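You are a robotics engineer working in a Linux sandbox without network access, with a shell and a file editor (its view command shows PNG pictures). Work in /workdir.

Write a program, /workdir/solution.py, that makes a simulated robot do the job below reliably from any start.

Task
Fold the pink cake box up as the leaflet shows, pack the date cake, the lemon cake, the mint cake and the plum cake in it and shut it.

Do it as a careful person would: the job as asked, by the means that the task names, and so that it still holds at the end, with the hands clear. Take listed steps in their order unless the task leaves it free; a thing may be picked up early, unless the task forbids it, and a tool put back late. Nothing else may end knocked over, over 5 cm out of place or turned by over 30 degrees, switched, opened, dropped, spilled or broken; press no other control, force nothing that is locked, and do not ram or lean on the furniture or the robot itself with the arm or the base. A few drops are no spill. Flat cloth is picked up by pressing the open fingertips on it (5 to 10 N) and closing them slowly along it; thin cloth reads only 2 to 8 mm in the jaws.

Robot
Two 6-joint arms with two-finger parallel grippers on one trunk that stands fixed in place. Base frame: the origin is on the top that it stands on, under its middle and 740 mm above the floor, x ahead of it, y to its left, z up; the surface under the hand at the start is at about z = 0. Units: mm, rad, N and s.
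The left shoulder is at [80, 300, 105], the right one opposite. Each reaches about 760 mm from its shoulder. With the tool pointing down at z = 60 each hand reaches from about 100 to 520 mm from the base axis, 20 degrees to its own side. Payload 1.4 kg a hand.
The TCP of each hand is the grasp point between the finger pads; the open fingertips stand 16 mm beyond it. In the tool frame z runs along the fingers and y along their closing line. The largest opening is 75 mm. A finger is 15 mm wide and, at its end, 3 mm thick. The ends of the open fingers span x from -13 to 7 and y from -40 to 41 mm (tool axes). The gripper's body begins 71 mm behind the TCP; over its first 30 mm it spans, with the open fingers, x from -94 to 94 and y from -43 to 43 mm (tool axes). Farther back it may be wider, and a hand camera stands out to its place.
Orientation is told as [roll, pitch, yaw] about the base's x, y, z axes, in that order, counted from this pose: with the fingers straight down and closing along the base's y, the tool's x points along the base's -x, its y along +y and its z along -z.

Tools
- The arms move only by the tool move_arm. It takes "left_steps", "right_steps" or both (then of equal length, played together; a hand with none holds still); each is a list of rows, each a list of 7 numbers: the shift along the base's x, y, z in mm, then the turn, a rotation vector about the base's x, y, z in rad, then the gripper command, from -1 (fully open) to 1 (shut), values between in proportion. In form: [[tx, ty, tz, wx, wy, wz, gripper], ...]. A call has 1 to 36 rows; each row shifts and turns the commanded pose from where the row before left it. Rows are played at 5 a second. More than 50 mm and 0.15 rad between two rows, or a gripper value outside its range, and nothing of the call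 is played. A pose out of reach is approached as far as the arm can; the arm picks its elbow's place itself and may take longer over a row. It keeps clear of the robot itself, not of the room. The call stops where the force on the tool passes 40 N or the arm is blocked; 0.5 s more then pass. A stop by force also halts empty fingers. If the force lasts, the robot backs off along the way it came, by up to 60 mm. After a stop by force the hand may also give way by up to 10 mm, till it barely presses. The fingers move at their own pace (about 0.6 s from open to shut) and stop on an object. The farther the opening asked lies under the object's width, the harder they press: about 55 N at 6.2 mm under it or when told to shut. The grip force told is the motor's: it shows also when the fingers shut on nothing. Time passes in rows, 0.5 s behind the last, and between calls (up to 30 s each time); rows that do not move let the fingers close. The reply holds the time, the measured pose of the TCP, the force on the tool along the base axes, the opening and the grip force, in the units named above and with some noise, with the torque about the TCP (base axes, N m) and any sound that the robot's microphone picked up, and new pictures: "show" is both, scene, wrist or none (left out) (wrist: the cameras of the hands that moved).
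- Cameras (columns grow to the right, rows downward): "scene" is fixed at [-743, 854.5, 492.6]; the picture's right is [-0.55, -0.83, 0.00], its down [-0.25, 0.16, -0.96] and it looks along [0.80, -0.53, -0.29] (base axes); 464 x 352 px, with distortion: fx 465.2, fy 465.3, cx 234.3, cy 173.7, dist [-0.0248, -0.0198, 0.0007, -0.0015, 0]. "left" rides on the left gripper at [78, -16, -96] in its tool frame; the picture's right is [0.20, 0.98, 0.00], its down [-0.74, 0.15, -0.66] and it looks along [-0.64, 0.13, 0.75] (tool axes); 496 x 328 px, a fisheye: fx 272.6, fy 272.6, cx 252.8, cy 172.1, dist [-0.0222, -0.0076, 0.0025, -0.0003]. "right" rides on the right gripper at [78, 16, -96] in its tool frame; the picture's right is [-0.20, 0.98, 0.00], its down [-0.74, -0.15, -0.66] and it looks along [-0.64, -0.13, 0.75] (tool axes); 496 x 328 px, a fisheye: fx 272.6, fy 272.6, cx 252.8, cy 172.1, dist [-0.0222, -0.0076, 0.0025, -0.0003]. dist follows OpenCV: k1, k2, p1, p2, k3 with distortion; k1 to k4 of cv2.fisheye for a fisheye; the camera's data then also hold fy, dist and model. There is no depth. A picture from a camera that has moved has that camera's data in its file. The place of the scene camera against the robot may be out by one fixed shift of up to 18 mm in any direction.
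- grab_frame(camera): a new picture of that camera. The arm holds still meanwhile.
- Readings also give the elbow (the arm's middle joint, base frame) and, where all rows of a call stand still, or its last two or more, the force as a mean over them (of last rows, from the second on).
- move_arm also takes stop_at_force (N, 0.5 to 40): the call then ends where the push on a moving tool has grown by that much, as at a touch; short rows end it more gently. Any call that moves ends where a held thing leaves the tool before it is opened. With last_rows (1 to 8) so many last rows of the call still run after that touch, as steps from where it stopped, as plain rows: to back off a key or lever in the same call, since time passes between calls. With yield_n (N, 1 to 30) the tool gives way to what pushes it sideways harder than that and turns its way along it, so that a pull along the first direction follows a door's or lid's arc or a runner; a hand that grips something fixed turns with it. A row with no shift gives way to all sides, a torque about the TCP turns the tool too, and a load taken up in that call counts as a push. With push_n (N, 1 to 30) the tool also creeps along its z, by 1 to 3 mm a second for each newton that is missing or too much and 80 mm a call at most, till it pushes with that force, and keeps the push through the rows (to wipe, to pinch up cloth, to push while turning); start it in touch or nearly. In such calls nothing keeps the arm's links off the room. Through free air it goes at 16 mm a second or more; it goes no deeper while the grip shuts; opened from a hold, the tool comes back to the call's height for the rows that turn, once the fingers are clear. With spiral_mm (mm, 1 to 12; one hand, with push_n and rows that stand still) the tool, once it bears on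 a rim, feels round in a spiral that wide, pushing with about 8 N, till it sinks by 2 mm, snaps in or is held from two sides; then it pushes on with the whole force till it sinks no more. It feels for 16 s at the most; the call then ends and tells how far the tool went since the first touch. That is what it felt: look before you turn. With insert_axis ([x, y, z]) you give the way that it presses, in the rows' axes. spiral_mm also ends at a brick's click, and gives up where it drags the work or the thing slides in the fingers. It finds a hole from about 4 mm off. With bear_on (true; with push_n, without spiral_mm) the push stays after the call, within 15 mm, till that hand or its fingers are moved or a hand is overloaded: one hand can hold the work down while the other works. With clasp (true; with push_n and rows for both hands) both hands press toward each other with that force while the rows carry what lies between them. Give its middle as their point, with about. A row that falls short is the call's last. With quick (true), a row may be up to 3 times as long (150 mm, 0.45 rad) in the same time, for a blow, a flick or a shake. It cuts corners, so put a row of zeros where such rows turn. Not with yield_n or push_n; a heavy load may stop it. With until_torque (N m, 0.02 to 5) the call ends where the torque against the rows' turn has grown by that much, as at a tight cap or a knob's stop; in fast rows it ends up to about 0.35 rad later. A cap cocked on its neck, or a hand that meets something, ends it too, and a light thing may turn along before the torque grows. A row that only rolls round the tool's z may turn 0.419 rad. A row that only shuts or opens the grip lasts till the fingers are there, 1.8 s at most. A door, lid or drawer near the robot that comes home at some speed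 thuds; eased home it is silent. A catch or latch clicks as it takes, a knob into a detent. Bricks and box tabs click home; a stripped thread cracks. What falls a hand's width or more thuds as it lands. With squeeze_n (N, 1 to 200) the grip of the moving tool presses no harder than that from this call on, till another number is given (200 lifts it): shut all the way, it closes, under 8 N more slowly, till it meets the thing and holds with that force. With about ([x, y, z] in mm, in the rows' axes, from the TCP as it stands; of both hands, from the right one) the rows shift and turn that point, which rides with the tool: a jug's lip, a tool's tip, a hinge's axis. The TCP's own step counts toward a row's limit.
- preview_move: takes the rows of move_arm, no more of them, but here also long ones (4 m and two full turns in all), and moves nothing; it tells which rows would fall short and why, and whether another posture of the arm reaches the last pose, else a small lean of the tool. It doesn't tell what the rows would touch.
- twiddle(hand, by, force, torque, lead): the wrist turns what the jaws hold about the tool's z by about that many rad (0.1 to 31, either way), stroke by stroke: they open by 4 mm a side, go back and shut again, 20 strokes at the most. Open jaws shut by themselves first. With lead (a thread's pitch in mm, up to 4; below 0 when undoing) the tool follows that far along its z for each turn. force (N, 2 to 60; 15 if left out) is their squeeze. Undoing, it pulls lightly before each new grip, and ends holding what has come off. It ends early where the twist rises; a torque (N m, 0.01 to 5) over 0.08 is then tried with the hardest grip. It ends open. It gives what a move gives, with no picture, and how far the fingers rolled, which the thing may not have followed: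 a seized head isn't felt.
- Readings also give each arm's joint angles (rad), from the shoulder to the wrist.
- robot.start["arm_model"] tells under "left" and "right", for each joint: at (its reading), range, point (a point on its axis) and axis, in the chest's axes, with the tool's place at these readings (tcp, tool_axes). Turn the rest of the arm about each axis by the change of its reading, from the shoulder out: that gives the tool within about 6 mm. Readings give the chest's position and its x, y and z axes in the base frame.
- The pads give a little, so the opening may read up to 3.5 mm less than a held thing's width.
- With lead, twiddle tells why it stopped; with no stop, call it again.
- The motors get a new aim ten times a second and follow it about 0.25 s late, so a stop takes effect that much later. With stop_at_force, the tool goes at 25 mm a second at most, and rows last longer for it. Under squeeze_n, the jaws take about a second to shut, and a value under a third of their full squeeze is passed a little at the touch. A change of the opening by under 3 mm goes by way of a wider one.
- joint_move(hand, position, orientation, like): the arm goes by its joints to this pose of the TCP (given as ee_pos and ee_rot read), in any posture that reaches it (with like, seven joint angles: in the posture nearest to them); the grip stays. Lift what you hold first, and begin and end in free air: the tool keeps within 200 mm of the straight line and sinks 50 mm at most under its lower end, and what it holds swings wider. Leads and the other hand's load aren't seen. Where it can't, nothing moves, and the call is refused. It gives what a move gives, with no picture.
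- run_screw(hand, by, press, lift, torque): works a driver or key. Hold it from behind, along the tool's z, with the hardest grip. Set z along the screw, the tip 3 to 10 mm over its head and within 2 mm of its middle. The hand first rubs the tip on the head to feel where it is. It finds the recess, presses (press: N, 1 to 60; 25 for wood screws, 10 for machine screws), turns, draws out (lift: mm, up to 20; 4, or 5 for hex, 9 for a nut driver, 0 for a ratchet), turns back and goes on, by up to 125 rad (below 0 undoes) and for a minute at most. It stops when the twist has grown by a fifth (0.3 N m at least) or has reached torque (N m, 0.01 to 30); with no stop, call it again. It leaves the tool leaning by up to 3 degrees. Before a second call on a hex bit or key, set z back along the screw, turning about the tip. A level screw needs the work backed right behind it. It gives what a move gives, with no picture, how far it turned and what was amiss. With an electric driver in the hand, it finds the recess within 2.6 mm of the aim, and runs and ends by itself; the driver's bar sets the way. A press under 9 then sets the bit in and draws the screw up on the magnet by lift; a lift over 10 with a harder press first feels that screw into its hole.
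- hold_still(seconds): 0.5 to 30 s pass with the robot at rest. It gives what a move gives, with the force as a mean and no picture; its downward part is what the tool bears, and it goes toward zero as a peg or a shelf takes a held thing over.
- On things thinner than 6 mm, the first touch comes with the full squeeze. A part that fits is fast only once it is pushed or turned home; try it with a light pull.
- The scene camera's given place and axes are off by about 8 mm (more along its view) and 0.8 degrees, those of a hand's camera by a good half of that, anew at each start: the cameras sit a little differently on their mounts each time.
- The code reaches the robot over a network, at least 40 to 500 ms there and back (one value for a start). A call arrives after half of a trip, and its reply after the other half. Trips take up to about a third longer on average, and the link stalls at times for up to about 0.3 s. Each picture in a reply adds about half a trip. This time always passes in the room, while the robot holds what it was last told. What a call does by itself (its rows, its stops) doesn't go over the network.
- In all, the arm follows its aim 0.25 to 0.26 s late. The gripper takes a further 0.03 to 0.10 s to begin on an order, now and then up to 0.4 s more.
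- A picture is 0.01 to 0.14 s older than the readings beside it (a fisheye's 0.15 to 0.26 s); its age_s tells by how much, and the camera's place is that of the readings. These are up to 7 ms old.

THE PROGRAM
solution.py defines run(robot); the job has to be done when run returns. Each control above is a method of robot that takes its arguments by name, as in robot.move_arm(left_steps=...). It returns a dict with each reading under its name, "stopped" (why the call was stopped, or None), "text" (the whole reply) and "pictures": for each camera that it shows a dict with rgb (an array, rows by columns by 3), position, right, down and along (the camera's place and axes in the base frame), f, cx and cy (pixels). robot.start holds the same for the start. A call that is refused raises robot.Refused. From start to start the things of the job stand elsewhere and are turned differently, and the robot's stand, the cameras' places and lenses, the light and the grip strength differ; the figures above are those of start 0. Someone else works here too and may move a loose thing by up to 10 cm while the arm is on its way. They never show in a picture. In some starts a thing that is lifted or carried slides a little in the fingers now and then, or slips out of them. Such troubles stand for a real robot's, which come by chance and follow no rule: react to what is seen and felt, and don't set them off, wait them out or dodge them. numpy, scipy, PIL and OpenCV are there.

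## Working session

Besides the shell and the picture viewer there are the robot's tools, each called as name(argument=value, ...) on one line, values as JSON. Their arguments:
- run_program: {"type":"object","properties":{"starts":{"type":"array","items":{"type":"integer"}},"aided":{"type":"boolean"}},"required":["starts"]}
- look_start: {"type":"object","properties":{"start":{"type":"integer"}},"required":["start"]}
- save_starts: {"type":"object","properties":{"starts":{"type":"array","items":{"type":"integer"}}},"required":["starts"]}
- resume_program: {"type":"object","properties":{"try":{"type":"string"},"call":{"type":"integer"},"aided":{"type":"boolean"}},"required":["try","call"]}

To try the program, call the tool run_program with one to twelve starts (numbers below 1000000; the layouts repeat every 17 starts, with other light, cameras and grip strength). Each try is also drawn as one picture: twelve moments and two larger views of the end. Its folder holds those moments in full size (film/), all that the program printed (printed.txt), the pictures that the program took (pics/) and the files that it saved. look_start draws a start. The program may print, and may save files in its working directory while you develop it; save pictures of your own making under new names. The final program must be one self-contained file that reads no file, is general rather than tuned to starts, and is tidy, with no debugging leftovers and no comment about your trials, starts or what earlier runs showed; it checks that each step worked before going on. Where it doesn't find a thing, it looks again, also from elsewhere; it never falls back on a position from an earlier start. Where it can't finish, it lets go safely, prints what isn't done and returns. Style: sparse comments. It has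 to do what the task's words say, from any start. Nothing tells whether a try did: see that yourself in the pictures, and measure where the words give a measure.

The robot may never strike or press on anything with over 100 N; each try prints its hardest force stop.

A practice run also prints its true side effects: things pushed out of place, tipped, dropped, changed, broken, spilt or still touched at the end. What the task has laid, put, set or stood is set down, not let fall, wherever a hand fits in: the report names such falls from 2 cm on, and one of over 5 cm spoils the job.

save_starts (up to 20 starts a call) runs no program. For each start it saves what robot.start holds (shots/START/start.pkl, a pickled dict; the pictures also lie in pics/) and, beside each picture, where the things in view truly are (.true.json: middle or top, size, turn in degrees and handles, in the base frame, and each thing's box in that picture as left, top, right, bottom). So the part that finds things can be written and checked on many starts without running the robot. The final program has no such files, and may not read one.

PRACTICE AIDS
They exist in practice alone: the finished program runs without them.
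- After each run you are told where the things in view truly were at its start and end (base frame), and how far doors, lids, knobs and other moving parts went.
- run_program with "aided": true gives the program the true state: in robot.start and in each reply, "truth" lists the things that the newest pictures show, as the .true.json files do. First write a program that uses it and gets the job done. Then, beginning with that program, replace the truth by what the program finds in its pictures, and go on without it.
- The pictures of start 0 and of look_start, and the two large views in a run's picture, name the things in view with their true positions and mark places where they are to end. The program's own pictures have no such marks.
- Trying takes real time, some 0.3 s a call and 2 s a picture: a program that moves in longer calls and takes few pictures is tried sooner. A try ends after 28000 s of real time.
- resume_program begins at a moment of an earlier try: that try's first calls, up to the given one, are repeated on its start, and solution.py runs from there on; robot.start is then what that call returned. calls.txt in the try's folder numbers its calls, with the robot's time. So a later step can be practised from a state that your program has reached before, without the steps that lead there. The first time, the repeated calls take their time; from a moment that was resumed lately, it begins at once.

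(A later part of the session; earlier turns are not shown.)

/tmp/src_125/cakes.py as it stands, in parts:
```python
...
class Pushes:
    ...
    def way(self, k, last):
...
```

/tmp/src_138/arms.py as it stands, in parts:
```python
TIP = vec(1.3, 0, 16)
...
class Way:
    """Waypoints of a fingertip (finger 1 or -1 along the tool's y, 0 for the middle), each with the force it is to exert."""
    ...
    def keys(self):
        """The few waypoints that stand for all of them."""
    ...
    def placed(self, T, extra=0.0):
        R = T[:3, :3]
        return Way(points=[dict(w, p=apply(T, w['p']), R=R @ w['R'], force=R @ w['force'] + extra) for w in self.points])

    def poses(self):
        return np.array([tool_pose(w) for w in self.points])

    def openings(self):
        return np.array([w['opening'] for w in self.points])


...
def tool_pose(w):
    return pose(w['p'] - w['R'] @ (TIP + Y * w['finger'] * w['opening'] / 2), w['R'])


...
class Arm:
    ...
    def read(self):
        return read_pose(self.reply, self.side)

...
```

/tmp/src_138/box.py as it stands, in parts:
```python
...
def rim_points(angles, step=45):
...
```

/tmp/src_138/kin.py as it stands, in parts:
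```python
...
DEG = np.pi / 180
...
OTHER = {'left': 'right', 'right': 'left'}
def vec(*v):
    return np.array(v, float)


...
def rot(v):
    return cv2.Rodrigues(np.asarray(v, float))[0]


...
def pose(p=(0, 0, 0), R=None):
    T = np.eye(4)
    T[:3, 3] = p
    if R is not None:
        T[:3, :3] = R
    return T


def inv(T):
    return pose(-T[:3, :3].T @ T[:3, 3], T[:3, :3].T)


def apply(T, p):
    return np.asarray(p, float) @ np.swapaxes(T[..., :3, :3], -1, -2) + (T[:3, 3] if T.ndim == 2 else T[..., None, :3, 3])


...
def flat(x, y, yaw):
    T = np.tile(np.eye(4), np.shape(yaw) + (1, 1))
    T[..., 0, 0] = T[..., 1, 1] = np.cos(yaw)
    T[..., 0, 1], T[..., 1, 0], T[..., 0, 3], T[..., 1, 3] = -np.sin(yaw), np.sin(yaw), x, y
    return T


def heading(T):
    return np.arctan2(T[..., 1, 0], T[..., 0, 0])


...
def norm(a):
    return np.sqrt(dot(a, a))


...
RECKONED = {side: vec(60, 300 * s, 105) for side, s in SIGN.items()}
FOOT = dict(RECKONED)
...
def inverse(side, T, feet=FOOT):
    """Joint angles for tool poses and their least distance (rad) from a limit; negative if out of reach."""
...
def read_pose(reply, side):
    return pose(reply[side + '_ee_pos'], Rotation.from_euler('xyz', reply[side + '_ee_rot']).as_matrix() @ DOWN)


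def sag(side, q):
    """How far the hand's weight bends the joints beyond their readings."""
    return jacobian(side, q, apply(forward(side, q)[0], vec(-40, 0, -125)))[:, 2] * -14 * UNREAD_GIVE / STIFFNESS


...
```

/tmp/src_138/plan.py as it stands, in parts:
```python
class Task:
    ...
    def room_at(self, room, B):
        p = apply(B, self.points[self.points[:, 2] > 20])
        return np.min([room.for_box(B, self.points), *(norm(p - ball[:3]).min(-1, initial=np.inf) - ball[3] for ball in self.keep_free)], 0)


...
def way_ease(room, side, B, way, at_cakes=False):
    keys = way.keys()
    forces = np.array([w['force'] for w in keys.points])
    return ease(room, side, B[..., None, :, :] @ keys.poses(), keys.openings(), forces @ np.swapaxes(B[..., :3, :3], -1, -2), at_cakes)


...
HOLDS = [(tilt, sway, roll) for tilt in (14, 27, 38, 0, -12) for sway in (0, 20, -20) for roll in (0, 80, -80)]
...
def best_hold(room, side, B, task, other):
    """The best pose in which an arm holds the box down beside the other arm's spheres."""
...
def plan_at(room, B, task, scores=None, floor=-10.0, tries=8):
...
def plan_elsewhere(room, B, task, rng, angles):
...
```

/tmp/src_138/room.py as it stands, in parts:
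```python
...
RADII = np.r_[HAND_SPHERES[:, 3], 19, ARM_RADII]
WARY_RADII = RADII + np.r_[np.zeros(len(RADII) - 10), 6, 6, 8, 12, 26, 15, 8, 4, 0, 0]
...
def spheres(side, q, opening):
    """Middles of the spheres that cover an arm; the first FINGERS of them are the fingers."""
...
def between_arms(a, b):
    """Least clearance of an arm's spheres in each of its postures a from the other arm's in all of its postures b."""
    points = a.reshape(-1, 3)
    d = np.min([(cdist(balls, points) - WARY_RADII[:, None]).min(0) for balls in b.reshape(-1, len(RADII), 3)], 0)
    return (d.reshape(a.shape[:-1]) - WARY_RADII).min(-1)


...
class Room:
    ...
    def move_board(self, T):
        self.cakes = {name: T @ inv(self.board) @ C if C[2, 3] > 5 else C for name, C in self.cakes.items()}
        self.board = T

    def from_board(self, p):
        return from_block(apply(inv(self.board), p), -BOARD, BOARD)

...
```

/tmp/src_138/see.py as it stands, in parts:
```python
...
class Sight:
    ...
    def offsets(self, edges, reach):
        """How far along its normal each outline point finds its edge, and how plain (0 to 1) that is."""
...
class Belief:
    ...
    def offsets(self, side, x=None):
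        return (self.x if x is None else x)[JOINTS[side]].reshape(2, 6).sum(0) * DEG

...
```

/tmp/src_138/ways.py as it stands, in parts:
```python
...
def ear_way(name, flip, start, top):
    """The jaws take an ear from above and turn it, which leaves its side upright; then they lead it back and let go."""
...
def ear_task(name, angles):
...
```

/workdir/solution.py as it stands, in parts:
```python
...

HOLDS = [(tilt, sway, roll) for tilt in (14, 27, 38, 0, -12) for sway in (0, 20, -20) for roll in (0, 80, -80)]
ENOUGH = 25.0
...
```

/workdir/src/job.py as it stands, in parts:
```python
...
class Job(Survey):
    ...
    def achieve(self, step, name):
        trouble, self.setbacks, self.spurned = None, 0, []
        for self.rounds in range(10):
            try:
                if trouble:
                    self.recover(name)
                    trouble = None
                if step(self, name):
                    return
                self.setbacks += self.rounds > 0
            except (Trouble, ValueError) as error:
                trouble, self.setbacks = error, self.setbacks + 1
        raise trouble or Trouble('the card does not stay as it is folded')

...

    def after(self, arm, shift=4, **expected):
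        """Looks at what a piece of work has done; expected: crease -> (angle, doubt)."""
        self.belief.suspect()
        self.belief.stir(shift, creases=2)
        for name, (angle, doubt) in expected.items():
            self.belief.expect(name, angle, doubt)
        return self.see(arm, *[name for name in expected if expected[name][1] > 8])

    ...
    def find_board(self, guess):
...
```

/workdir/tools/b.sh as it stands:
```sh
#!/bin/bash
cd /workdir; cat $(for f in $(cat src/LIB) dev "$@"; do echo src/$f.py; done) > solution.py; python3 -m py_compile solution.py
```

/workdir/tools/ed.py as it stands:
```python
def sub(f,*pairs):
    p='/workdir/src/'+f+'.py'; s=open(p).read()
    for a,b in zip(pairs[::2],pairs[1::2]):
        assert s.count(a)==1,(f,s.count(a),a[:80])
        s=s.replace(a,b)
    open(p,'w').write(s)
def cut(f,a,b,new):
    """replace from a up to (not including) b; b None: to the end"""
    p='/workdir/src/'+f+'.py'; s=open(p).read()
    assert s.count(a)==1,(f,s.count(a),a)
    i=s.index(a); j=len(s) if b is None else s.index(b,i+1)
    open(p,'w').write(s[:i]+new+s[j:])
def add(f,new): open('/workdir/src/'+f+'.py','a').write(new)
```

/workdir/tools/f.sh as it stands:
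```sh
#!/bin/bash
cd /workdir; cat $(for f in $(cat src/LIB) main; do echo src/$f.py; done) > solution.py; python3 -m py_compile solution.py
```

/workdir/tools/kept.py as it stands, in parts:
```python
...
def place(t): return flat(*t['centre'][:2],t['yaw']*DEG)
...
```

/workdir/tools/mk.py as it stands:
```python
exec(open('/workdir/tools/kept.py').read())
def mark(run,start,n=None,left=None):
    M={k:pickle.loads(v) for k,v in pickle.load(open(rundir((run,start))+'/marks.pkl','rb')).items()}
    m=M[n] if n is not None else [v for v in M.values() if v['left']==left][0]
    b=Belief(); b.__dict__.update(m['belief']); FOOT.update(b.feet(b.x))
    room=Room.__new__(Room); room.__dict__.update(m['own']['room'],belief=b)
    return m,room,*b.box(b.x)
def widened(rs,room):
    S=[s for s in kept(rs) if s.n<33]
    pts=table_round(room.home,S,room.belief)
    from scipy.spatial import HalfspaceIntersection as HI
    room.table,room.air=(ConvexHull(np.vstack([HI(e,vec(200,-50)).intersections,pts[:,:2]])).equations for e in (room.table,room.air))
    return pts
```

```bash
cd /workdir; python3 /tmp/c1.py 138 368 170 176; python3 /tmp/c1.py 138 357 190 196; grep -n "def ear_way" -A42 src/ways.py; cat /tmp/c1.py; grep -h "leant\|other arm)" runs/13[0-9]_start*/printed.txt | cut -c1-260 | head -20
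```

```text
170 r 13 cmd [ -12.  -17. -103.] tip [104. 111.   9.] tilt 20 F [-1. -1. 16.] q [ 1.71  0.71  1.37  1.12  1.92 -1.12] 
171 l 13 cmd [-239. -334.   -7.] tip [172. -30.  88.] tilt 1 F [-2.  4. -2.] q [1.11 0.34 1.51 1.31 1.56 1.36] 
173 l 36 cmd [ 67.  28. -56.] tip [152. -12.  33.] tilt 9 F [-2. -2.  1.] q [ 1.24  0.39  1.66  1.08  1.42 -0.29] stopped in row 35 (left hand): the force
174 l 5 cmd [ 0. -1. 36.] tip [154.  -7.  59.] tilt 8 F [-1.  3. -2.] q [ 1.24  0.37  1.58  1.2   1.43 -0.37] 
175 r 7 cmd [-38. -31. 103.] tip [ 67. 116.  61.] tilt 12 F [  0.   2. -13.] q [ 1.75  0.63  1.23  1.31  1.78 -1.31] 
176 l 4 cmd [96. 23. 76.] tip [257.  11. 135.] tilt 13 F [-0.  2. -2.] q [ 0.99  0.26  1.42  1.24  1.56 -0.18] 
190 l 14 cmd [ 23. 129.   9.] tip [220. 184.  92.] tilt 5 F [ 2. -1.  1.] q [ 0.69 -0.03  1.94  1.32  1.55 -0.37] 
192 l 14 cmd [ -14. -140.   -5.] tip [204.  50.  87.] tilt 3 F [-0.  1. -0.] q [0.87 0.06 1.85 1.27 1.54 1.75] 
193 l 36 cmd [ 28.  71. -57.] tip [176.  67.  37.] tilt 9 F [-1. -1.  2.] q [0.97 0.14 1.97 1.01 1.41 0.17] stopped in row 35 (left hand): the force
194 l 5 cmd [ 1. -1. 33.] tip [181.  72.  64.] tilt 8 F [-0.  0. -2.] q [0.96 0.12 1.89 1.12 1.42 0.09] 
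195 r 5 cmd [-23.  -5.  61.] tip [ 67. 153.  59.] tilt 21 F [ 0. -1. -1.] q [ 1.79  0.76  1.08  1.36  1.93 -1.57] 
196 l 8 cmd [  4. -85.  31.] tip [187. -10.  95.] tilt 11 F [ 1. -1. -0.] q [1.03 0.11 1.78 1.06 1.52 1.18] 
108:def ear_way(name, flip, start, top):
109-    """The jaws take an ear from above and turn it, which leaves its side upright; then they lead it back and let go."""
110-    def turn(way, first, last, upright=86):
111-        for a in np.linspace(first, last, int(abs(last - first) / 14) + 2):
112-            T = panel_frames({name: a, PANELS[name][0]: upright})[name] @ grip
113-            way.to(T[:3, 3], R=T[:3, :3], speed=10)
114-        return way
115-
116-    (x, y), out = PANELS[name][1:3]
117-    grip = pose((x + 38 * out[0], np.sign(y) * 110, CARD / 2), frame(-np.sign(y) * Y, (1 - 2 * flip) * Z))
118-    there = turn(Way(None, 3).to(shut=True), start, top + 3)[1:]
119-    back = turn(there[-1:], top, max(top - 60, top / 2), 89)[1:]
120-    first = there.points[0]
121-    way = Way(first['R'], 56).to(first['p'] + 55 * Z).to(first['p'], speed=15).to(opening=3).to(shut=True).to().to().to()
122-    return joined(way, there), back.to(opening=30, shut=False).to().to(back.last['p'] + 55 * Z, speed=20)
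123-
124-
125-# The front ears are to spring against the front wall, or the inner wall would drag them along
126-EAR_BEND = {'f': 122, 'b': 160}
127-
128-
129-def ear_task(name, angles):
130-    now, goal = angles[name], EAR_BEND[name[0]]
131-    styles = [(flip, now + ahead, top) for flip, ahead, top in product((0, 1), (0, 10 + 12 * (now > 30)), (goal, 125, 100, 75, 50)) if 2 * now + 40 < top < goal or top == goal]
132-    ways = [joined(*ear_way(name, *style)).offered(style, (style[2] < goal) * (9 - style[2] / 30) + (style[1] - now) / 12) for style in styles]
133-    spots = np.vstack([spots_on(panel, 22, 30) for panel in ('base', 'lid', 'back', 'front', 'inner') if panel not in raised_panels(angles)])
134-    lever = norm(spots - vec(*PANELS[name][1], CARD))
135-    return Task(clear_ways(ways, angles, (name, 'side' + name[-1])), [angles, dict(angles, **{name: 140})], spots[lever > 100], -14 * Z)
136-
137-
138-# The front wall's foot and top roll in easily once they keep these angles
139-BROKEN = vec(9, 26)
140-
141-
142-def front_edge(front, bend):
143-    """The inner wall's edge in the front crease's frame."""
144-    return 1.5 * Z + 47.5 * arc(front)[0] + 7.5 * arc(front + min(bend, 95))[0] + 44 * arc(front + bend)[0]
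145-
146-
147-def crimp_way(flip, pitch, front, bend, depth=24):
148-    """The jaws draw the inner wall upright, take it and lead it outward or inward, to break whichever crease is still stiff."""
149-    def held(a, tilt, pull):
150-        p = front_edge(a, 90 + tilt - a) - depth * arc(90 + tilt)[0] + corner_drop(pitch) * Z
exec(open('/workdir/tools/lib.py').read())
r,s,a,b=map(int,sys.argv[1:5])
for e in log((r,s)):
    if a<=e['n']<=b and e['call']=='move_arm':
        h='left' if 'left_steps' in e['kw'] else 'right'; T=read_pose(e,h); rows=np.array(e['kw'][h+'_steps'])
        print(e['n'],h[0],len(rows),'cmd',rows[:,:3].sum(0).round(),'tip',apply(T,TIP).round(),'tilt %.0f'%(np.arccos(-T[2,2])/DEG),'F',np.round(e[h+'_ft_force']),'q',inverse(h,T,RECKONED)[0].round(2),(e['stopped'] or '')[:40])
        if e['stopped'] and len(sys.argv)>5: print(np.cumsum(rows[:,:3],0).round())
   #193 stopped in row 35 (left hand): the force on the tool passed its limit at 44 N (the readings are from after the stop) (hand on the other arm)
   #349 the left upper arm leant on something, up to 5 N
   #350 the left upper arm leant on something, up to 4 N
   #351 the left upper arm leant on something, up to 4 N
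   #173 the left upper arm leant on something, up to 23 N stopped in row 35 (left hand): the force on the tool passed its limit at 48 N (the readings are from after the stop) (upper arm on the other arm)
   #457 the left forearm leant on something, up to 10 N stopped in row 18 (left hand): the force on the tool passed its limit at 49 N (the readings are from after the stop) (forearm on the robot's body)
```

```bash
cd /workdir && cat src/arms.py
```

```text
TIP = vec(1.3, 0, 16)
WIDE = 75.0


class Trouble(Exception):
    """A step did not go as planned."""


class Slip(Trouble):
    """The jaws have lost what they held."""


class Overload(Trouble):
    """The force on a hand has passed the robot's limit."""


class Barred(Trouble):
    """The robot has held an arm back from itself."""


class Blocked(Trouble):
    """An arm has fallen too far behind its command, though it touches nothing."""


class Stuck(Trouble):
    """There is no place for the box where the hands can do a task."""


STOPS = {'left the tool': Slip, 'passed its limit': Overload, 'outside': Trouble, 'blocked': Blocked}


class Way:
    """Waypoints of a fingertip (finger 1 or -1 along the tool's y, 0 for the middle), each with the force it is to exert."""

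    def __init__(self, R=None, opening=0.0, finger=0, points=()):
        self.points, self.cost, self.style = list(points), 0.0, None
        self.last = self.points[-1] if self.points else dict(R=R, opening=opening, finger=finger, shut=False, speed=30.0)

    def __getitem__(self, part):
        return Way(points=self.points[part])

    def offered(self, style, cost=0.0):
        self.style, self.cost = style, cost
        return self

    def keys(self):
        """The few waypoints that stand for all of them."""
        spots = np.array([np.r_[apply(tool_pose(w), -80 * Z), w['p'], 3 * w['force']] for w in self.points])
        chosen, gaps = [0], norm(spots - spots[0])
        while gaps.max() > 28:
            chosen.append(gaps.argmax())
            gaps = np.minimum(gaps, norm(spots - spots[chosen[-1]]))
        return Way(points=[self.points[i] for i in sorted(chosen)])

    def to(self, p=None, force=(0, 0, 0), **changes):
        self.last = dict(self.last, force=vec(*force), **changes)
        if p is not None:
            self.last['p'] = vec(*p)
        self.points.append(self.last)
        return self

    def placed(self, T, extra=0.0):
        R = T[:3, :3]
        return Way(points=[dict(w, p=apply(T, w['p']), R=R @ w['R'], force=R @ w['force'] + extra) for w in self.points])

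    def poses(self):
        return np.array([tool_pose(w) for w in self.points])

    def openings(self):
        return np.array([w['opening'] for w in self.points])


def joined(*ways):
    return Way(points=[w for way in ways for w in way.points])


def tool_pose(w):
    return pose(w['p'] - w['R'] @ (TIP + Y * w['finger'] * w['opening'] / 2), w['R'])


def waypoint(T, opening, finger=0):
    return Way(T[:3, :3], opening, finger).to(apply(T, TIP + Y * finger * opening / 2)).last


def row_between(A, B):
    return np.r_[B[:3, 3] - A[:3, 3], rotvec(B[:3, :3] @ A[:3, :3].T)]


class Arm:
    """One soft arm: keeps track of its commanded pose and leads it so that the fingertip goes where it should."""

    def __init__(self, robot, side, belief):
        self.robot, self.side, self.belief, self.reply = robot, side, belief, robot.start
        self.other, self.asked, self.view = None, self.opening, View(robot.start['pictures'][side])
        self.laden, self.clicks = False, 0
        self.seat = self.mount = inv(self.read) @ self.view.T
        self.forget()

    def forget(self):
        self.command, self.lead = self.read, np.zeros(6)
        self.at = waypoint(self.T, self.opening)

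    @property
    def read(self):
        return read_pose(self.reply, self.side)

    def reckon(self, T):
        return inverse(self.side, T, RECKONED)[0]

    def bent(self, read):
        """The joint angles at a pose as read, with the bending that the motors do not sense."""
        q = self.reckon(read)
        return q + sag(self.side, q) - UNREAD_GIVE * (self.reckon(self.command) - q)

    @property
    def q(self):
        return self.bent(self.read) + self.belief.offsets(self.side)

    @property
    def T(self):
        return forward(self.side, self.q)[0]

    @property
    def opening(self):
        return self.reply[self.side + '_opening']

    @property
    def force(self):
        return -vec(*self.reply[self.side + '_ft_force'])

    @property
    def miss(self):
        return self.tip(self.at['finger']) - self.at['p']

    def heard(self, reply):
        self.clicks += reply['text'].count('click')
        return reply

    def wait(self, seconds):
        self.heard(self.robot.hold_still(seconds=seconds))

    def tip(self, finger=0):
        return apply(self.T, TIP + Y * finger * self.opening / 2)

    def follow(self, way, **options):
        fine = []
        for index, w in enumerate(way.points):
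            a = dict(waypoint(tool_pose(self.at), self.at['opening'], w['finger']), force=self.at['force'])
            turn = rotvec(w['R'] @ a['R'].T)
            n = int(max(norm(w['p'] - a['p']) / w['speed'], norm(turn) / 0.13, norm(w['force'] - a['force']) / 6,
                        abs(w['opening'] - a['opening']) / 20)) + 1
            s, drop = 0, max(a['p'][2] - w['p'][2], 1e-3)
            while s < 0.999:
                gentle = max(3.5, 0.5 * (a['p'][2] - s * drop - 10))
                s = min(s + 1 / n, s + gentle / drop, 1)
                fine.append(dict(w, index=index, R=rot(s * turn) @ a['R'], **{k: a[k] + s * (w[k] - a[k]) for k in ('p', 'opening', 'force')}))
            self.at = w
        q = inverse(self.side, np.array([tool_pose(w) for w in fine]))[0]
        J = jacobian(self.side, q, np.array([w['p'] for w in fine]))[..., :3]
        load = dot(J, np.array([w['force'] for w in fine])[:, None]) / STIFFNESS
        try:
            self.play(q, load, [0 if w['shut'] else w['opening'] for w in fine], **options)
        finally:
            self.rest = way[fine[self.reached]['index']:]

    def settle(self):
        """Adds to the force until the fingertip stands where it should; returns what was added."""
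        before = self.at['force']
        for _ in range(3):
            if norm(self.miss) < 2.5:
                break
            J = jacobian(self.side, self.q, self.at['p'])[:, :3]
            more = np.linalg.solve(J.T @ (J / STIFFNESS[:, None]), -self.miss)
            self.follow(Way(points=[dict(self.at, force=self.at['force'] + more * min(1, 4 / norm(more)))]))
        return self.at['force'] - before

    def swing(self, postures, opening, **options):
        """Straight in joint space through the postures."""
        q = [inverse(self.side, tool_pose(self.at))[0], *postures]
        self.at = waypoint(forward(self.side, q[-1])[0], opening)
        self.play(np.array(q[1:]), np.zeros((len(postures), 6)), [opening] * len(postures), **options)
        self.regain()

    def play(self, postures, loads, openings, **options):
        rows, commands, ends = [], [self.command], []
        before, aim = self.q, self.reckon(self.command)
        for q, load, opening in zip(postures, loads, openings):
            self.lead = np.clip(self.lead + (q - before) * 3, -FRICTION_LAG, FRICTION_LAG)
            goal = q - self.belief.offsets(self.side) - sag(self.side, q) + (1 + UNREAD_GIVE) * load + self.lead
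            goal = np.clip(goal, Q_LO + 0.01, Q_HI - 0.01)
            goal[1:4] += max(0.42 - goal[2], 0) * vec(-0.5, 1, -0.5)
            if self.laden or abs(opening - self.asked) > 3.3 or opening in (0, WIDE):
                self.asked = 0 if self.laden else opening
            n = 1
            while True:
                chain = [commands[-1], *forward(self.side, np.linspace(aim, goal, n + 1)[1:], RECKONED)[0]]
                steps = np.array([row_between(A, B) for A, B in zip(chain, chain[1:])])
                excess = max(norm(steps[:, :3]).max() / 46, norm(steps[:, 3:]).max() / 0.147)
                if excess <= 1:
                    break
                n = max(n + 1, int(n * excess))
            rows += [[*map(float, step), float(np.clip(1 - 2 * self.asked / WIDE, -1, 1))] for step in steps]
            commands += chain[1:]
            before, aim, self.reached = q, goal, len(ends)
            ends.append(len(rows))
        for i in range(0, len(rows), 36):
            start = self.read
            self.reply = self.other.reply = self.heard(self.robot.move_arm(**{self.side + '_steps': rows[i:i + 36]}, **options))
            refusal = re.search(r'row (\d+): (the arm would meet[^;]*); short by ([\d.]+) mm', self.reply['text'])
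            why = self.reply['stopped']
            if why:
                row = re.search(r'row (\d+)', why)
                self.reached = np.searchsorted(ends, i + int(row[1] if row else 1))
                self.forget()
                self.other.forget()
                raise next((kind for words, kind in STOPS.items() if words in why), Trouble)(f'the {self.side} arm was {why}')
            if refusal:
                k, force = i + int(refusal[1]), self.at['force']
                self.forget()
                self.command = blend(commands[k], commands[k - 1], min(float(refusal[3]) / (norm(vec(*rows[k - 1][:3])) + 0.1), 1))
                self.at = dict(self.at, force=force)
                raise Barred(f'on the {self.side}, {refusal[2]}')
            self.track(commands[i], commands[min(i + 36, len(rows))], start)

    def track(self, first, last, start):
        """The robot may have dropped a loaded command before the call; the motors' torque tells."""
        wrench = np.r_[self.force, -1000 * vec(*self.reply[self.side + '_moment'])]
        q = self.reckon(self.read)
        felt = forward(self.side, q + jacobian(self.side, q) @ wrench / STIFFNESS, RECKONED)[0][:3, 3]
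        dropped = pose(last[:3, 3] - first[:3, 3] + start[:3, 3], last[:3, :3] @ first[:3, :3].T @ start[:3, :3])
        self.command = dropped if norm(felt - last[:3, 3]) > 25 + norm(felt - dropped[:3, 3]) else last

    def regain(self):
        """In free air the readings tell where the command lies."""
        self.command = forward(self.side, self.reckon(self.read) + self.lead, RECKONED)[0]
```

```bash
cd /workdir && cat > /tmp/aa.py <<'E'
exec(open('/workdir/tools/mk.py').read())
for s,n,mk in (368,173,166),(357,193,174):
    m,room,B,angles=mark(138,s,n=mk)
    L={e['n']:e for e in log((138,s))}
    prev=[L[k] for k in sorted(L) if k<n and L[k]['call']=='move_arm'][-1]
    e=L[n]; rows=np.array(e['kw']['left_steps'])
    T=read_pose(prev,'left'); qr=inverse('right',read_pose(prev,'right'),RECKONED)[0]
    qr=qr+sag('right',qr)+room.belief.offsets('right')
    R=spheres('right',qr,0)
    print(s,'qr',qr.round(2),'off',room.belief.offsets('right').round(3),room.belief.offsets('left').round(3),FOOT)
    for k,r in enumerate(rows):
        T=pose(T[:3,3]+r[:3],rot(r[3:6])@T[:3,:3])
        q=inverse('left',T,RECKONED)[0]; q=q+sag('left',q)+room.belief.offsets('left')
        P=spheres('left',q,0)
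        d=cdist(P,R)-RADII[:,None]-RADII; w=cdist(P,R)-WARY_RADII[:,None]-WARY_RADII
        i,j=np.unravel_index(d.argmin(),d.shape)
        u=d[-10:-6]; a,b=np.unravel_index(u.argmin(),u.shape)
        if k%3==0 or k>28: print(k+1,q.round(2),'min %.0f'%d.min(),i,j,'wary %.0f'%w.min(),'upper %.0f'%u.min(),a,b)
    print(e['text'][:600])
print(len(RADII))
E
python3 /tmp/aa.py
```

```text
368 qr [ 1.7   0.71  1.37  1.15  1.9  -1.14] off [-0.01 -0.01 -0.01  0.03 -0.02 -0.02] [-0.   -0.01  0.02  0.04  0.02  0.08] {'left': array([ 74.09, 301.45, 105.18]), 'right': array([  67.45, -300.43,  103.09])}
1 [1.12 0.34 1.52 1.34 1.6  1.45] min 40 20 29 wary 34 upper 40 0 29
4 [1.12 0.36 1.68 1.17 1.6  1.45] min 40 20 29 wary 34 upper 40 0 29
7 [1.12 0.38 1.72 1.12 1.6  1.45] min 40 20 29 wary 34 upper 40 0 29
10 [1.12 0.38 1.72 1.12 1.6  1.45] min 40 20 29 wary 34 upper 40 0 29
13 [1.12 0.38 1.72 1.12 1.6  1.45] min 40 20 29 wary 34 upper 40 0 29
16 [1.12 0.38 1.69 1.13 1.6  1.07] min 40 20 29 wary 34 upper 40 0 29
19 [1.12 0.39 1.68 1.14 1.59 0.71] min 23 18 19 wary 23 upper 39 0 29
22 [1.12 0.4  1.67 1.14 1.58 0.36] min -14 19 19 wary -14 upper 39 0 29
25 [1.13 0.4  1.67 1.14 1.58 0.  ] min -12 19 19 wary -12 upper 39 0 29
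28 [ 1.13  0.4   1.67  1.15  1.57 -0.35] min 28 19 19 wary 28 upper 39 0 29
30 [ 1.14  0.39  1.68  1.15  1.57 -0.59] min 39 20 29 wary 33 upper 39 0 29
31 [ 1.14  0.38  1.69  1.14  1.57 -0.71] min 39 20 29 wary 33 upper 39 0 29
32 [ 1.14  0.38  1.69  1.14  1.57 -0.83] min 39 20 29 wary 33 upper 39 0 29
33 [ 1.14  0.37  1.69  1.14  1.57 -0.95] min 39 20 29 wary 33 upper 39 0 29
34 [ 1.15  0.37  1.7   1.14  1.57 -1.06] min 39 20 29 wary 33 upper 39 0 29
35 [ 1.15  0.37  1.7   1.14  1.57 -1.18] min 39 20 29 wary 33 upper 39 0 29
36 [ 1.15  0.37  1.7   1.14  1.57 -1.3 ] min 38 20 29 wary 32 upper 38 0 29
time: 471.6
left_ee_pos: [154.2, -12.1, 48.7]
left_ee_rot: [-0.14, -0.05, -1.526]
left_ft_force: [-1.9, -2.1, 1.4]
left_moment: [-0.18, -0.48, -0.06]
left_opening: 3.9
left_grip_force: 27.9
left_joint angles: [1.241, 0.391, 0.0, 1.66, 1.08, 1.422, -0.288]
left_elbow: [99.1, 185.7, 349.0]
right_ee_pos: [125.8, 132.9, 29.3]
right_ee_rot: [-0.059, 0.36, 3.03]
right_ft_force: [1.0, -0.4, 2.3]
right_moment: [-0.02, 0.0, 0.01]
right_opening: 0.0
right_grip_force: 45.7
right_joint angles: [1.649, 0.709, 0.0, 1.351, 1.091, 1.936, -1.389]
right_elbow: [44.9, -109.0, 305.0]
left joints allow a turn abou
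357 qr [ 1.76  0.79  1.27  1.18  1.91 -1.14] off [-0.    0.01 -0.01 -0.03  0.   -0.01] [ 0.01 -0.01 -0.    0.02  0.03 -0.04] {'left': array([ 64.73, 297.09, 104.95]), 'right': array([  52.4 , -298.51,  108.35])}
1 [0.87 0.04 1.88 1.3  1.57 1.71] min 66 13 19 wary 64 upper 70 0 29
4 [0.87 0.09 2.02 1.13 1.57 1.71] min 55 13 19 wary 55 upper 70 0 29
7 [0.87 0.1  2.06 1.07 1.57 1.71] min 55 13 19 wary 55 upper 71 0 29
10 [0.87 0.1  2.06 1.07 1.57 1.71] min 55 13 19 wary 55 upper 71 0 29
13 [0.87 0.1  2.06 1.07 1.57 1.71] min 55 13 19 wary 55 upper 71 0 29
16 [0.87 0.11 2.03 1.07 1.57 1.34] min 48 18 19 wary 48 upper 71 0 29
19 [0.88 0.11 2.03 1.07 1.57 0.99] min 11 19 19 wary 11 upper 70 0 29
22 [0.89 0.12 2.02 1.07 1.57 0.65] min -16 19 19 wary -16 upper 70 0 29
25 [0.89 0.12 2.02 1.06 1.56 0.3 ] min 12 19 19 wary 12 upper 70 0 29
28 [ 0.9   0.12  2.02  1.06  1.56 -0.05] min 52 19 19 wary 52 upper 70 0 29
30 [ 0.91  0.11  2.03  1.06  1.56 -0.28] min 57 12 19 wary 57 upper 70 0 29
31 [ 0.91  0.1   2.04  1.06  1.56 -0.4 ] min 59 12 19 wary 59 upper 70 0 29
32 [ 0.91  0.1   2.04  1.06  1.56 -0.51] min 61 12 19 wary 61 upper 69 0 29
33 [ 0.91  0.09  2.05  1.06  1.55 -0.63] min 63 12 19 wary 63 upper 69 0 29
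34 [ 0.91  0.09  2.05  1.06  1.55 -0.75] min 66 12 19 wary 63 upper 69 0 29
35 [ 0.91  0.08  2.06  1.06  1.55 -0.86] min 62 14 19 wary 62 upper 69 0 29
36 [ 0.92  0.08  2.06  1.06  1.55 -0.98] min 58 14 19 wary 58 upper 69 0 29
time: 586.5
left_ee_pos: [178.9, 67.8, 52.8]
left_ee_rot: [-0.157, 0.01, -0.8]
left_ft_force: [-1.4, -1.2, 2.1]
left_moment: [0.2, -0.47, -0.02]
left_opening: 3.6
left_grip_force: 29.5
left_joint angles: [0.969, 0.143, 0.0, 1.974, 1.009, 1.414, 0.171]
left_elbow: [92.9, 253.1, 365.9]
right_ee_pos: [85.9, 166.1, 28.2]
right_ee_rot: [0.071, 0.367, -2.819]
right_ft_force: [0.4, 1.0, 1.0]
right_moment: [-0.01, 0.06, 0.01]
right_opening: 0.0
right_grip_force: 14.9
right_joint angles: [1.733, 0.78, 0.0, 1.236, 1.14, 1.943, -1.716]
right_elbow: [27.0, -97.1, 293.0]
left joints allow a turn about the 
30
```

```bash
cd /workdir && cat > /tmp/e.py <<'E'
exec(open('/workdir/tools/ed.py').read())
sub('arms',"apply(tool_pose(w), -80 * Z), w['p']","apply(tool_pose(w), vec(78, 0, -80)), w['p']")
sub('job',"""                    trouble = None
                if step(self, name):""","""                    trouble = None
                    self.mind_board()
                if step(self, name):""",
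"""    def after(self, arm, shift=4, **expected):""","""    def mind_board(self):
        \"\"\"Looks where the board has gone if the box has slid into its place.\"\"\"
        if self.room.from_board(apply(self.B, rim_points(self.angles))).min() < -5:
            self.pushes += 1
            with suppress(Trouble):
                self.room.move_board(self.find_board(self.room.board))

    def after(self, arm, shift=4, **expected):""")
E
grep -c mind_board src/job.py; grep -c "vec(78, 0, -80)" src/arms.py; diff -rq src /tmp/src_138; python3 /tmp/e.py; diff -r src /tmp/src_138; tools/b.sh t1
cat > /tmp/ab.py <<'E'
exec(open('/workdir/tools/mk.py').read())
import time
for s,mk,P in (368,166,None),(357,174,(221,206,49)):
    m,room,B,angles=mark(138,s,n=mk)
    if P: B=flat(P[0],P[1],P[2]*DEG)
    t=time.time(); task=ear_task('bear-',angles); p=plan_at(room,B,task)
    print(s,p.score,p.side,p.way and p.way.style,p.way and len(p.way.keys().points),'%.1fs'%(time.time()-t))
    if p.way:
        W=spheres(p.side,inverse(p.side,p.way.placed(B).poses())[0],p.way.openings()); H=spheres(OTHER[p.side],inverse(OTHER[p.side],p.hold)[0],0)
        print(' hold',apply(inv(B)@p.hold,TIP).round(),'gap',between_arms(W,H).min())
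m,room,B,angles=mark(138,357,n=157)
t=time.time(); p=plan_elsewhere(room,B,ear_task('bear-',angles),np.random.default_rng(0),angles); print(p.score,p.B[:2,3],heading(p.B)/DEG,p.way.style,'%.1fs'%(time.time()-t))
E
timeout 200 python3 /tmp/ab.py
```

```text
0
0
diff -r src/arms.py /tmp/src_138/arms.py
50c50
<         spots = np.array([np.r_[apply(tool_pose(w), vec(78, 0, -80)), w['p'], 3 * w['force']] for w in self.points])
---
>         spots = np.array([np.r_[apply(tool_pose(w), -80 * Z), w['p'], 3 * w['force']] for w in self.points])
diff -r src/job.py /tmp/src_138/job.py
41d40
<                     self.mind_board()
72,78d70
< 
<     def mind_board(self):
<         """Looks where the board has gone if the box has slid into its place."""
<         if self.room.from_board(apply(self.B, rim_points(self.angles))).min() < -5:
<             self.pushes += 1
<             with suppress(Trouble):
<                 self.room.move_board(self.find_board(self.room.board))
368 -3.437473512446762 left (0, np.float64(-2.2496987163391133), 50) 6 1.1s
 hold [-113.   60.    3.] gap 4.145700466950757
357 -4.820120047934705 left (0, np.float64(0.4425027073787216), 125) 8 0.6s
 hold [-236.   55.    3.] gap 14.830481487334083
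Traceback (most recent call last):
  File "/tmp/ab.py", line 12, in <module>
    t=time.time(); p=plan_elsewhere(room,B,ear_task('bear-',angles),np.random.default_rng(0),angles); print(p.score,p.B[:2,3],heading(p.B)/DEG,p.way.style,'%.1fs'%(time.time()-t))
                                                                                                                    ~~~^^^^^^
TypeError: 'NoneType' object is not subscriptable
```

```bash
cd /workdir && cat > /tmp/ab.py <<'E'
exec(open('/workdir/tools/mk.py').read())
import time
old=sys.argv[1]=='old'
if old:
    def keys(self):
        spots = np.array([np.r_[apply(tool_pose(w), -80 * Z), w['p'], 3 * w['force']] for w in self.points])
        chosen, gaps = [0], norm(spots - spots[0])
        while gaps.max() > 28:
            chosen.append(gaps.argmax())
            gaps = np.minimum(gaps, norm(spots - spots[chosen[-1]]))
        return Way(points=[self.points[i] for i in sorted(chosen)])
    Way.keys=keys
def gap(p):
    W=spheres(p.side,inverse(p.side,p.way.placed(p.B).poses())[0],p.way.openings()); H=spheres(OTHER[p.side],inverse(OTHER[p.side],p.hold)[0],0)
    return between_arms(W,H).min()
def show(p): return '%.0f (%.0f,%.0f,%.0f) %s top %d gap %.0f'%(p.score,*p.B[:2,3],heading(p.B)/DEG,p.side,p.way.style[2],gap(p)) if p.way else 'none'
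m,room,B,angles=mark(138,357,n=157)
print(B[:2,3],heading(B)/DEG)
for seed in 0,1,2:
    t=time.time(); p=plan_elsewhere(room,B,ear_task('bear-',angles),np.random.default_rng(seed),angles); print(sys.argv[1],seed,show(p),'%.1fs'%(time.time()-t),flush=True)
print(sys.argv[1],'here',show(plan_at(room,B,ear_task('bear-',angles))))
E
(OMP_NUM_THREADS=1 timeout 100 python3 /tmp/ab.py old > /tmp/o1 2>&1 &  OMP_NUM_THREADS=1 timeout 100 python3 /tmp/ab.py new > /tmp/o2 2>&1; wait); cat /tmp/o1 /tmp/o2
```

```text
[218.42  98.56] 37.071319933765416
old 0 -5 (189,123,50) left top 125 gap -8 9.2s
old 1 -1 (206,110,36) left top 160 gap 16 8.3s
old 2 -1 (200,119,38) left top 160 gap 18 7.8s
old here none
[218.42  98.56] 37.071319933765416
new 0 none 11.2s
new 1 none 10.3s
new 2 -5 (200,119,38) left top 125 gap 18 9.4s
new here none
```

```bash
cd /workdir && cat > /tmp/ac.py <<'E'
exec(open('/workdir/tools/mk.py').read())
m,room,B,angles=mark(138,357,n=157)
for P in (206,110,36),(200,119,38),(183,185,53),(221,206,49),(214,215,29):
    B=flat(P[0],P[1],P[2]*DEG)
    way=ear_way('bear-',0,0,160)[0][6:]
    q,reach=inverse('left',way.placed(B).poses())
    W=spheres('left',q,way.openings())
    print(P, 'room',ear_task('bear-',angles).room_at(room,B[None]).round())
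    for n,g in zip('leaflet air body stand table goods'.split(),room.gaps(W,True)):
        if g.min()<25: print('  ',n,g.round())
    print('   reach',(200*reach).round())
E
python3 /tmp/ac.py
```

```text
(206, 110, 36) room [18.]
   leaflet [22. 22. 23. 21. 20. 18. 16. 15. 13. 12. 12. 11. 11. 12.]
   reach [55. 55. 83. 83. 83. 82. 82. 82. 82. 82. 82. 82. 82. 83.]
(200, 119, 38) room [17.]
   leaflet [29. 29. 30. 29. 27. 26. 24. 23. 21. 20. 19. 19. 19. 19.]
   reach [50. 50. 86. 85. 85. 85. 84. 84. 84. 84. 84. 84. 85. 85.]
(183, 185, 53) room [29.]
   reach [28. 28. 76. 94. 94. 94. 94. 94. 94. 94. 94. 94. 94. 94.]
(221, 206, 49) room [20.]
   reach [67. 67. 93. 93. 93. 93. 93. 93. 93. 93. 93. 93. 93. 93.]
(214, 215, 29) room [2.]
   reach [94. 94. 94. 94. 94. 94. 94. 94. 94. 94. 94. 94. 94. 94.]
```

```bash
cd /workdir && cat > /tmp/ac.py <<'E'
exec(open('/workdir/tools/mk.py').read())
import time
m,room,B0,angles=mark(138,357,n=157)
task=ear_task('bear-',angles)
H0=list(HOLDS)
for P in (206,110,36),(200,119,38),(189,123,50),(183,185,53),(221,206,49),(214,215,29),(218,98,37),(230,160,30):
    B=flat(P[0],P[1],P[2]*DEG); out=[]
    for way in task.ways:
        if way.style[1]>5 or way.style[2] not in (160,100): continue
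        e,W=way_ease(room,'left',B[None],way)
        if e[0]<=0: continue
        res=[]
        for roll in 0,40,-40,80,-80,112,-112:
            HOLDS[:]=[(t,s,roll) for t,s,r in H0 if r==0]
            mg,T=best_hold(room,'right',B,task,W[0])
            res.append('%d:%.0f'%(roll,mg))
        print(P,way.style[0],way.style[2],'%.0f'%e[0],' '.join(res))
E
python3 /tmp/ac.py
```

```text
(200, 119, 38) 0 160 5 0:-31 40:-5 -40:-34 80:-8 -80:-16 112:-16 -112:-34
(200, 119, 38) 0 100 5 0:-28 40:-9 -40:-26 80:-7 -80:-21 112:-16 -112:-34
(189, 123, 50) 0 160 5 0:-22 40:-7 -40:-29 80:-9 -80:-22 112:-9 -112:-29
(189, 123, 50) 0 100 5 0:-21 40:-2 -40:-16 80:-7 -80:-22 112:-2 -112:-24
(183, 185, 53) 0 160 27 0:-34 40:-4 -40:-7 80:-11 -80:-15 112:-17 -112:-19
(183, 185, 53) 0 100 27 0:-16 40:-7 -40:-7 80:-8 -80:-16 112:-6 -112:-19
(221, 206, 49) 0 160 49 0:-28 40:3 -40:-9 80:-4 -80:-14 112:-16 -112:-13
(221, 206, 49) 0 100 49 0:-22 40:3 -40:-8 80:-6 -80:-17 112:-16 -112:-16
(214, 215, 29) 0 160 35 0:-43 40:1 -40:-39 80:10 -80:-7 112:2 -112:-17
(214, 215, 29) 0 100 29 0:-42 40:1 -40:-37 80:10 -80:-9 112:2 -112:-16
(230, 160, 30) 0 160 43 0:-35 40:0 -40:-27 80:-6 -80:-15 112:-13 -112:-15
(230, 160, 30) 0 100 43 0:-23 40:3 -40:-26 80:-4 -80:-15 112:-18 -112:-19
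```

```bash
cd /workdir && python3 - <<'E'
exec(open('/workdir/tools/ed.py').read())
sub('plan',"for sway in (0, 20, -20) for roll in (0, 80, -80)]","for sway in (0, 20, -20) for roll in (0, 48, -48, 80, -80)]")
E
tools/b.sh t1; sed -i 's/for seed in 0,1,2:/for seed in map(int,sys.argv[2:]):/' /tmp/ab.py; (OMP_NUM_THREADS=1 timeout 60 python3 /tmp/ab.py new 0 1 > /tmp/o1 2>&1 &  OMP_NUM_THREADS=1 timeout 60 python3 /tmp/ab.py new 2 3 > /tmp/o2 2>&1; wait); cat /tmp/o1 /tmp/o2; tools/f.sh; python3 tools/unused.py; wc solution.py; grep -n "open(\|pickle\|truth\|print(" solution.py
```

```text
[218.42  98.56] 37.071319933765416
new 0 none 15.4s
new 1 none 15.4s
new here none
[218.42  98.56] 37.071319933765416
new 2 -5 (200,119,38) left top 125 gap 18 15.5s
new 3 -5 (197,122,39) left top 125 gap 18 15.1s
new here none
unused ['_', '__getitem__', 'run']
undefined set()
fold_back {'name'}
shut {'name'}
2555 lines, longest 179 over 150: 16
  2554  16543 127207 solution.py
2081:                print(f'Not done: {what} ({trouble}).')
2554:        print(f"Not done: {', '.join(dict.fromkeys(what for what, _, _ in job.steps))} ({trouble}).")
```

```bash
cd /workdir && python3 - <<'E'
exec(open('/workdir/tools/ed.py').read())
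sub('plan',"for roll in (0, 48, -48, 80, -80)]","for roll in (0, 80, -80)]")
E
tools/f.sh; rm -rf /tmp/src_139; cp -r src /tmp/src_139; cp solution.py /tmp/solution_139.py; head -12 solution.py; tail -12 solution.py
```

```text
"""Folds a cake box from its flat blank, packs four cakes in it and shuts the lid.

Lengths are in mm and forces in N. The box's frame lies in the middle of its base, with x toward the front wall.
"""
import re
import time
from contextlib import suppress
from copy import copy
from functools import reduce
from itertools import product

import cv2
        return self.closure > 167 and self.angles['tuck'] > 78


def run(robot):
    job = Job(robot)
    try:
        job.survey()
        job.work()
    except Exception as trouble:
        if job.room:
            job.withdraw()
        print(f"Not done: {', '.join(dict.fromkeys(what for what, _, _ in job.steps))} ({trouble}).")
```

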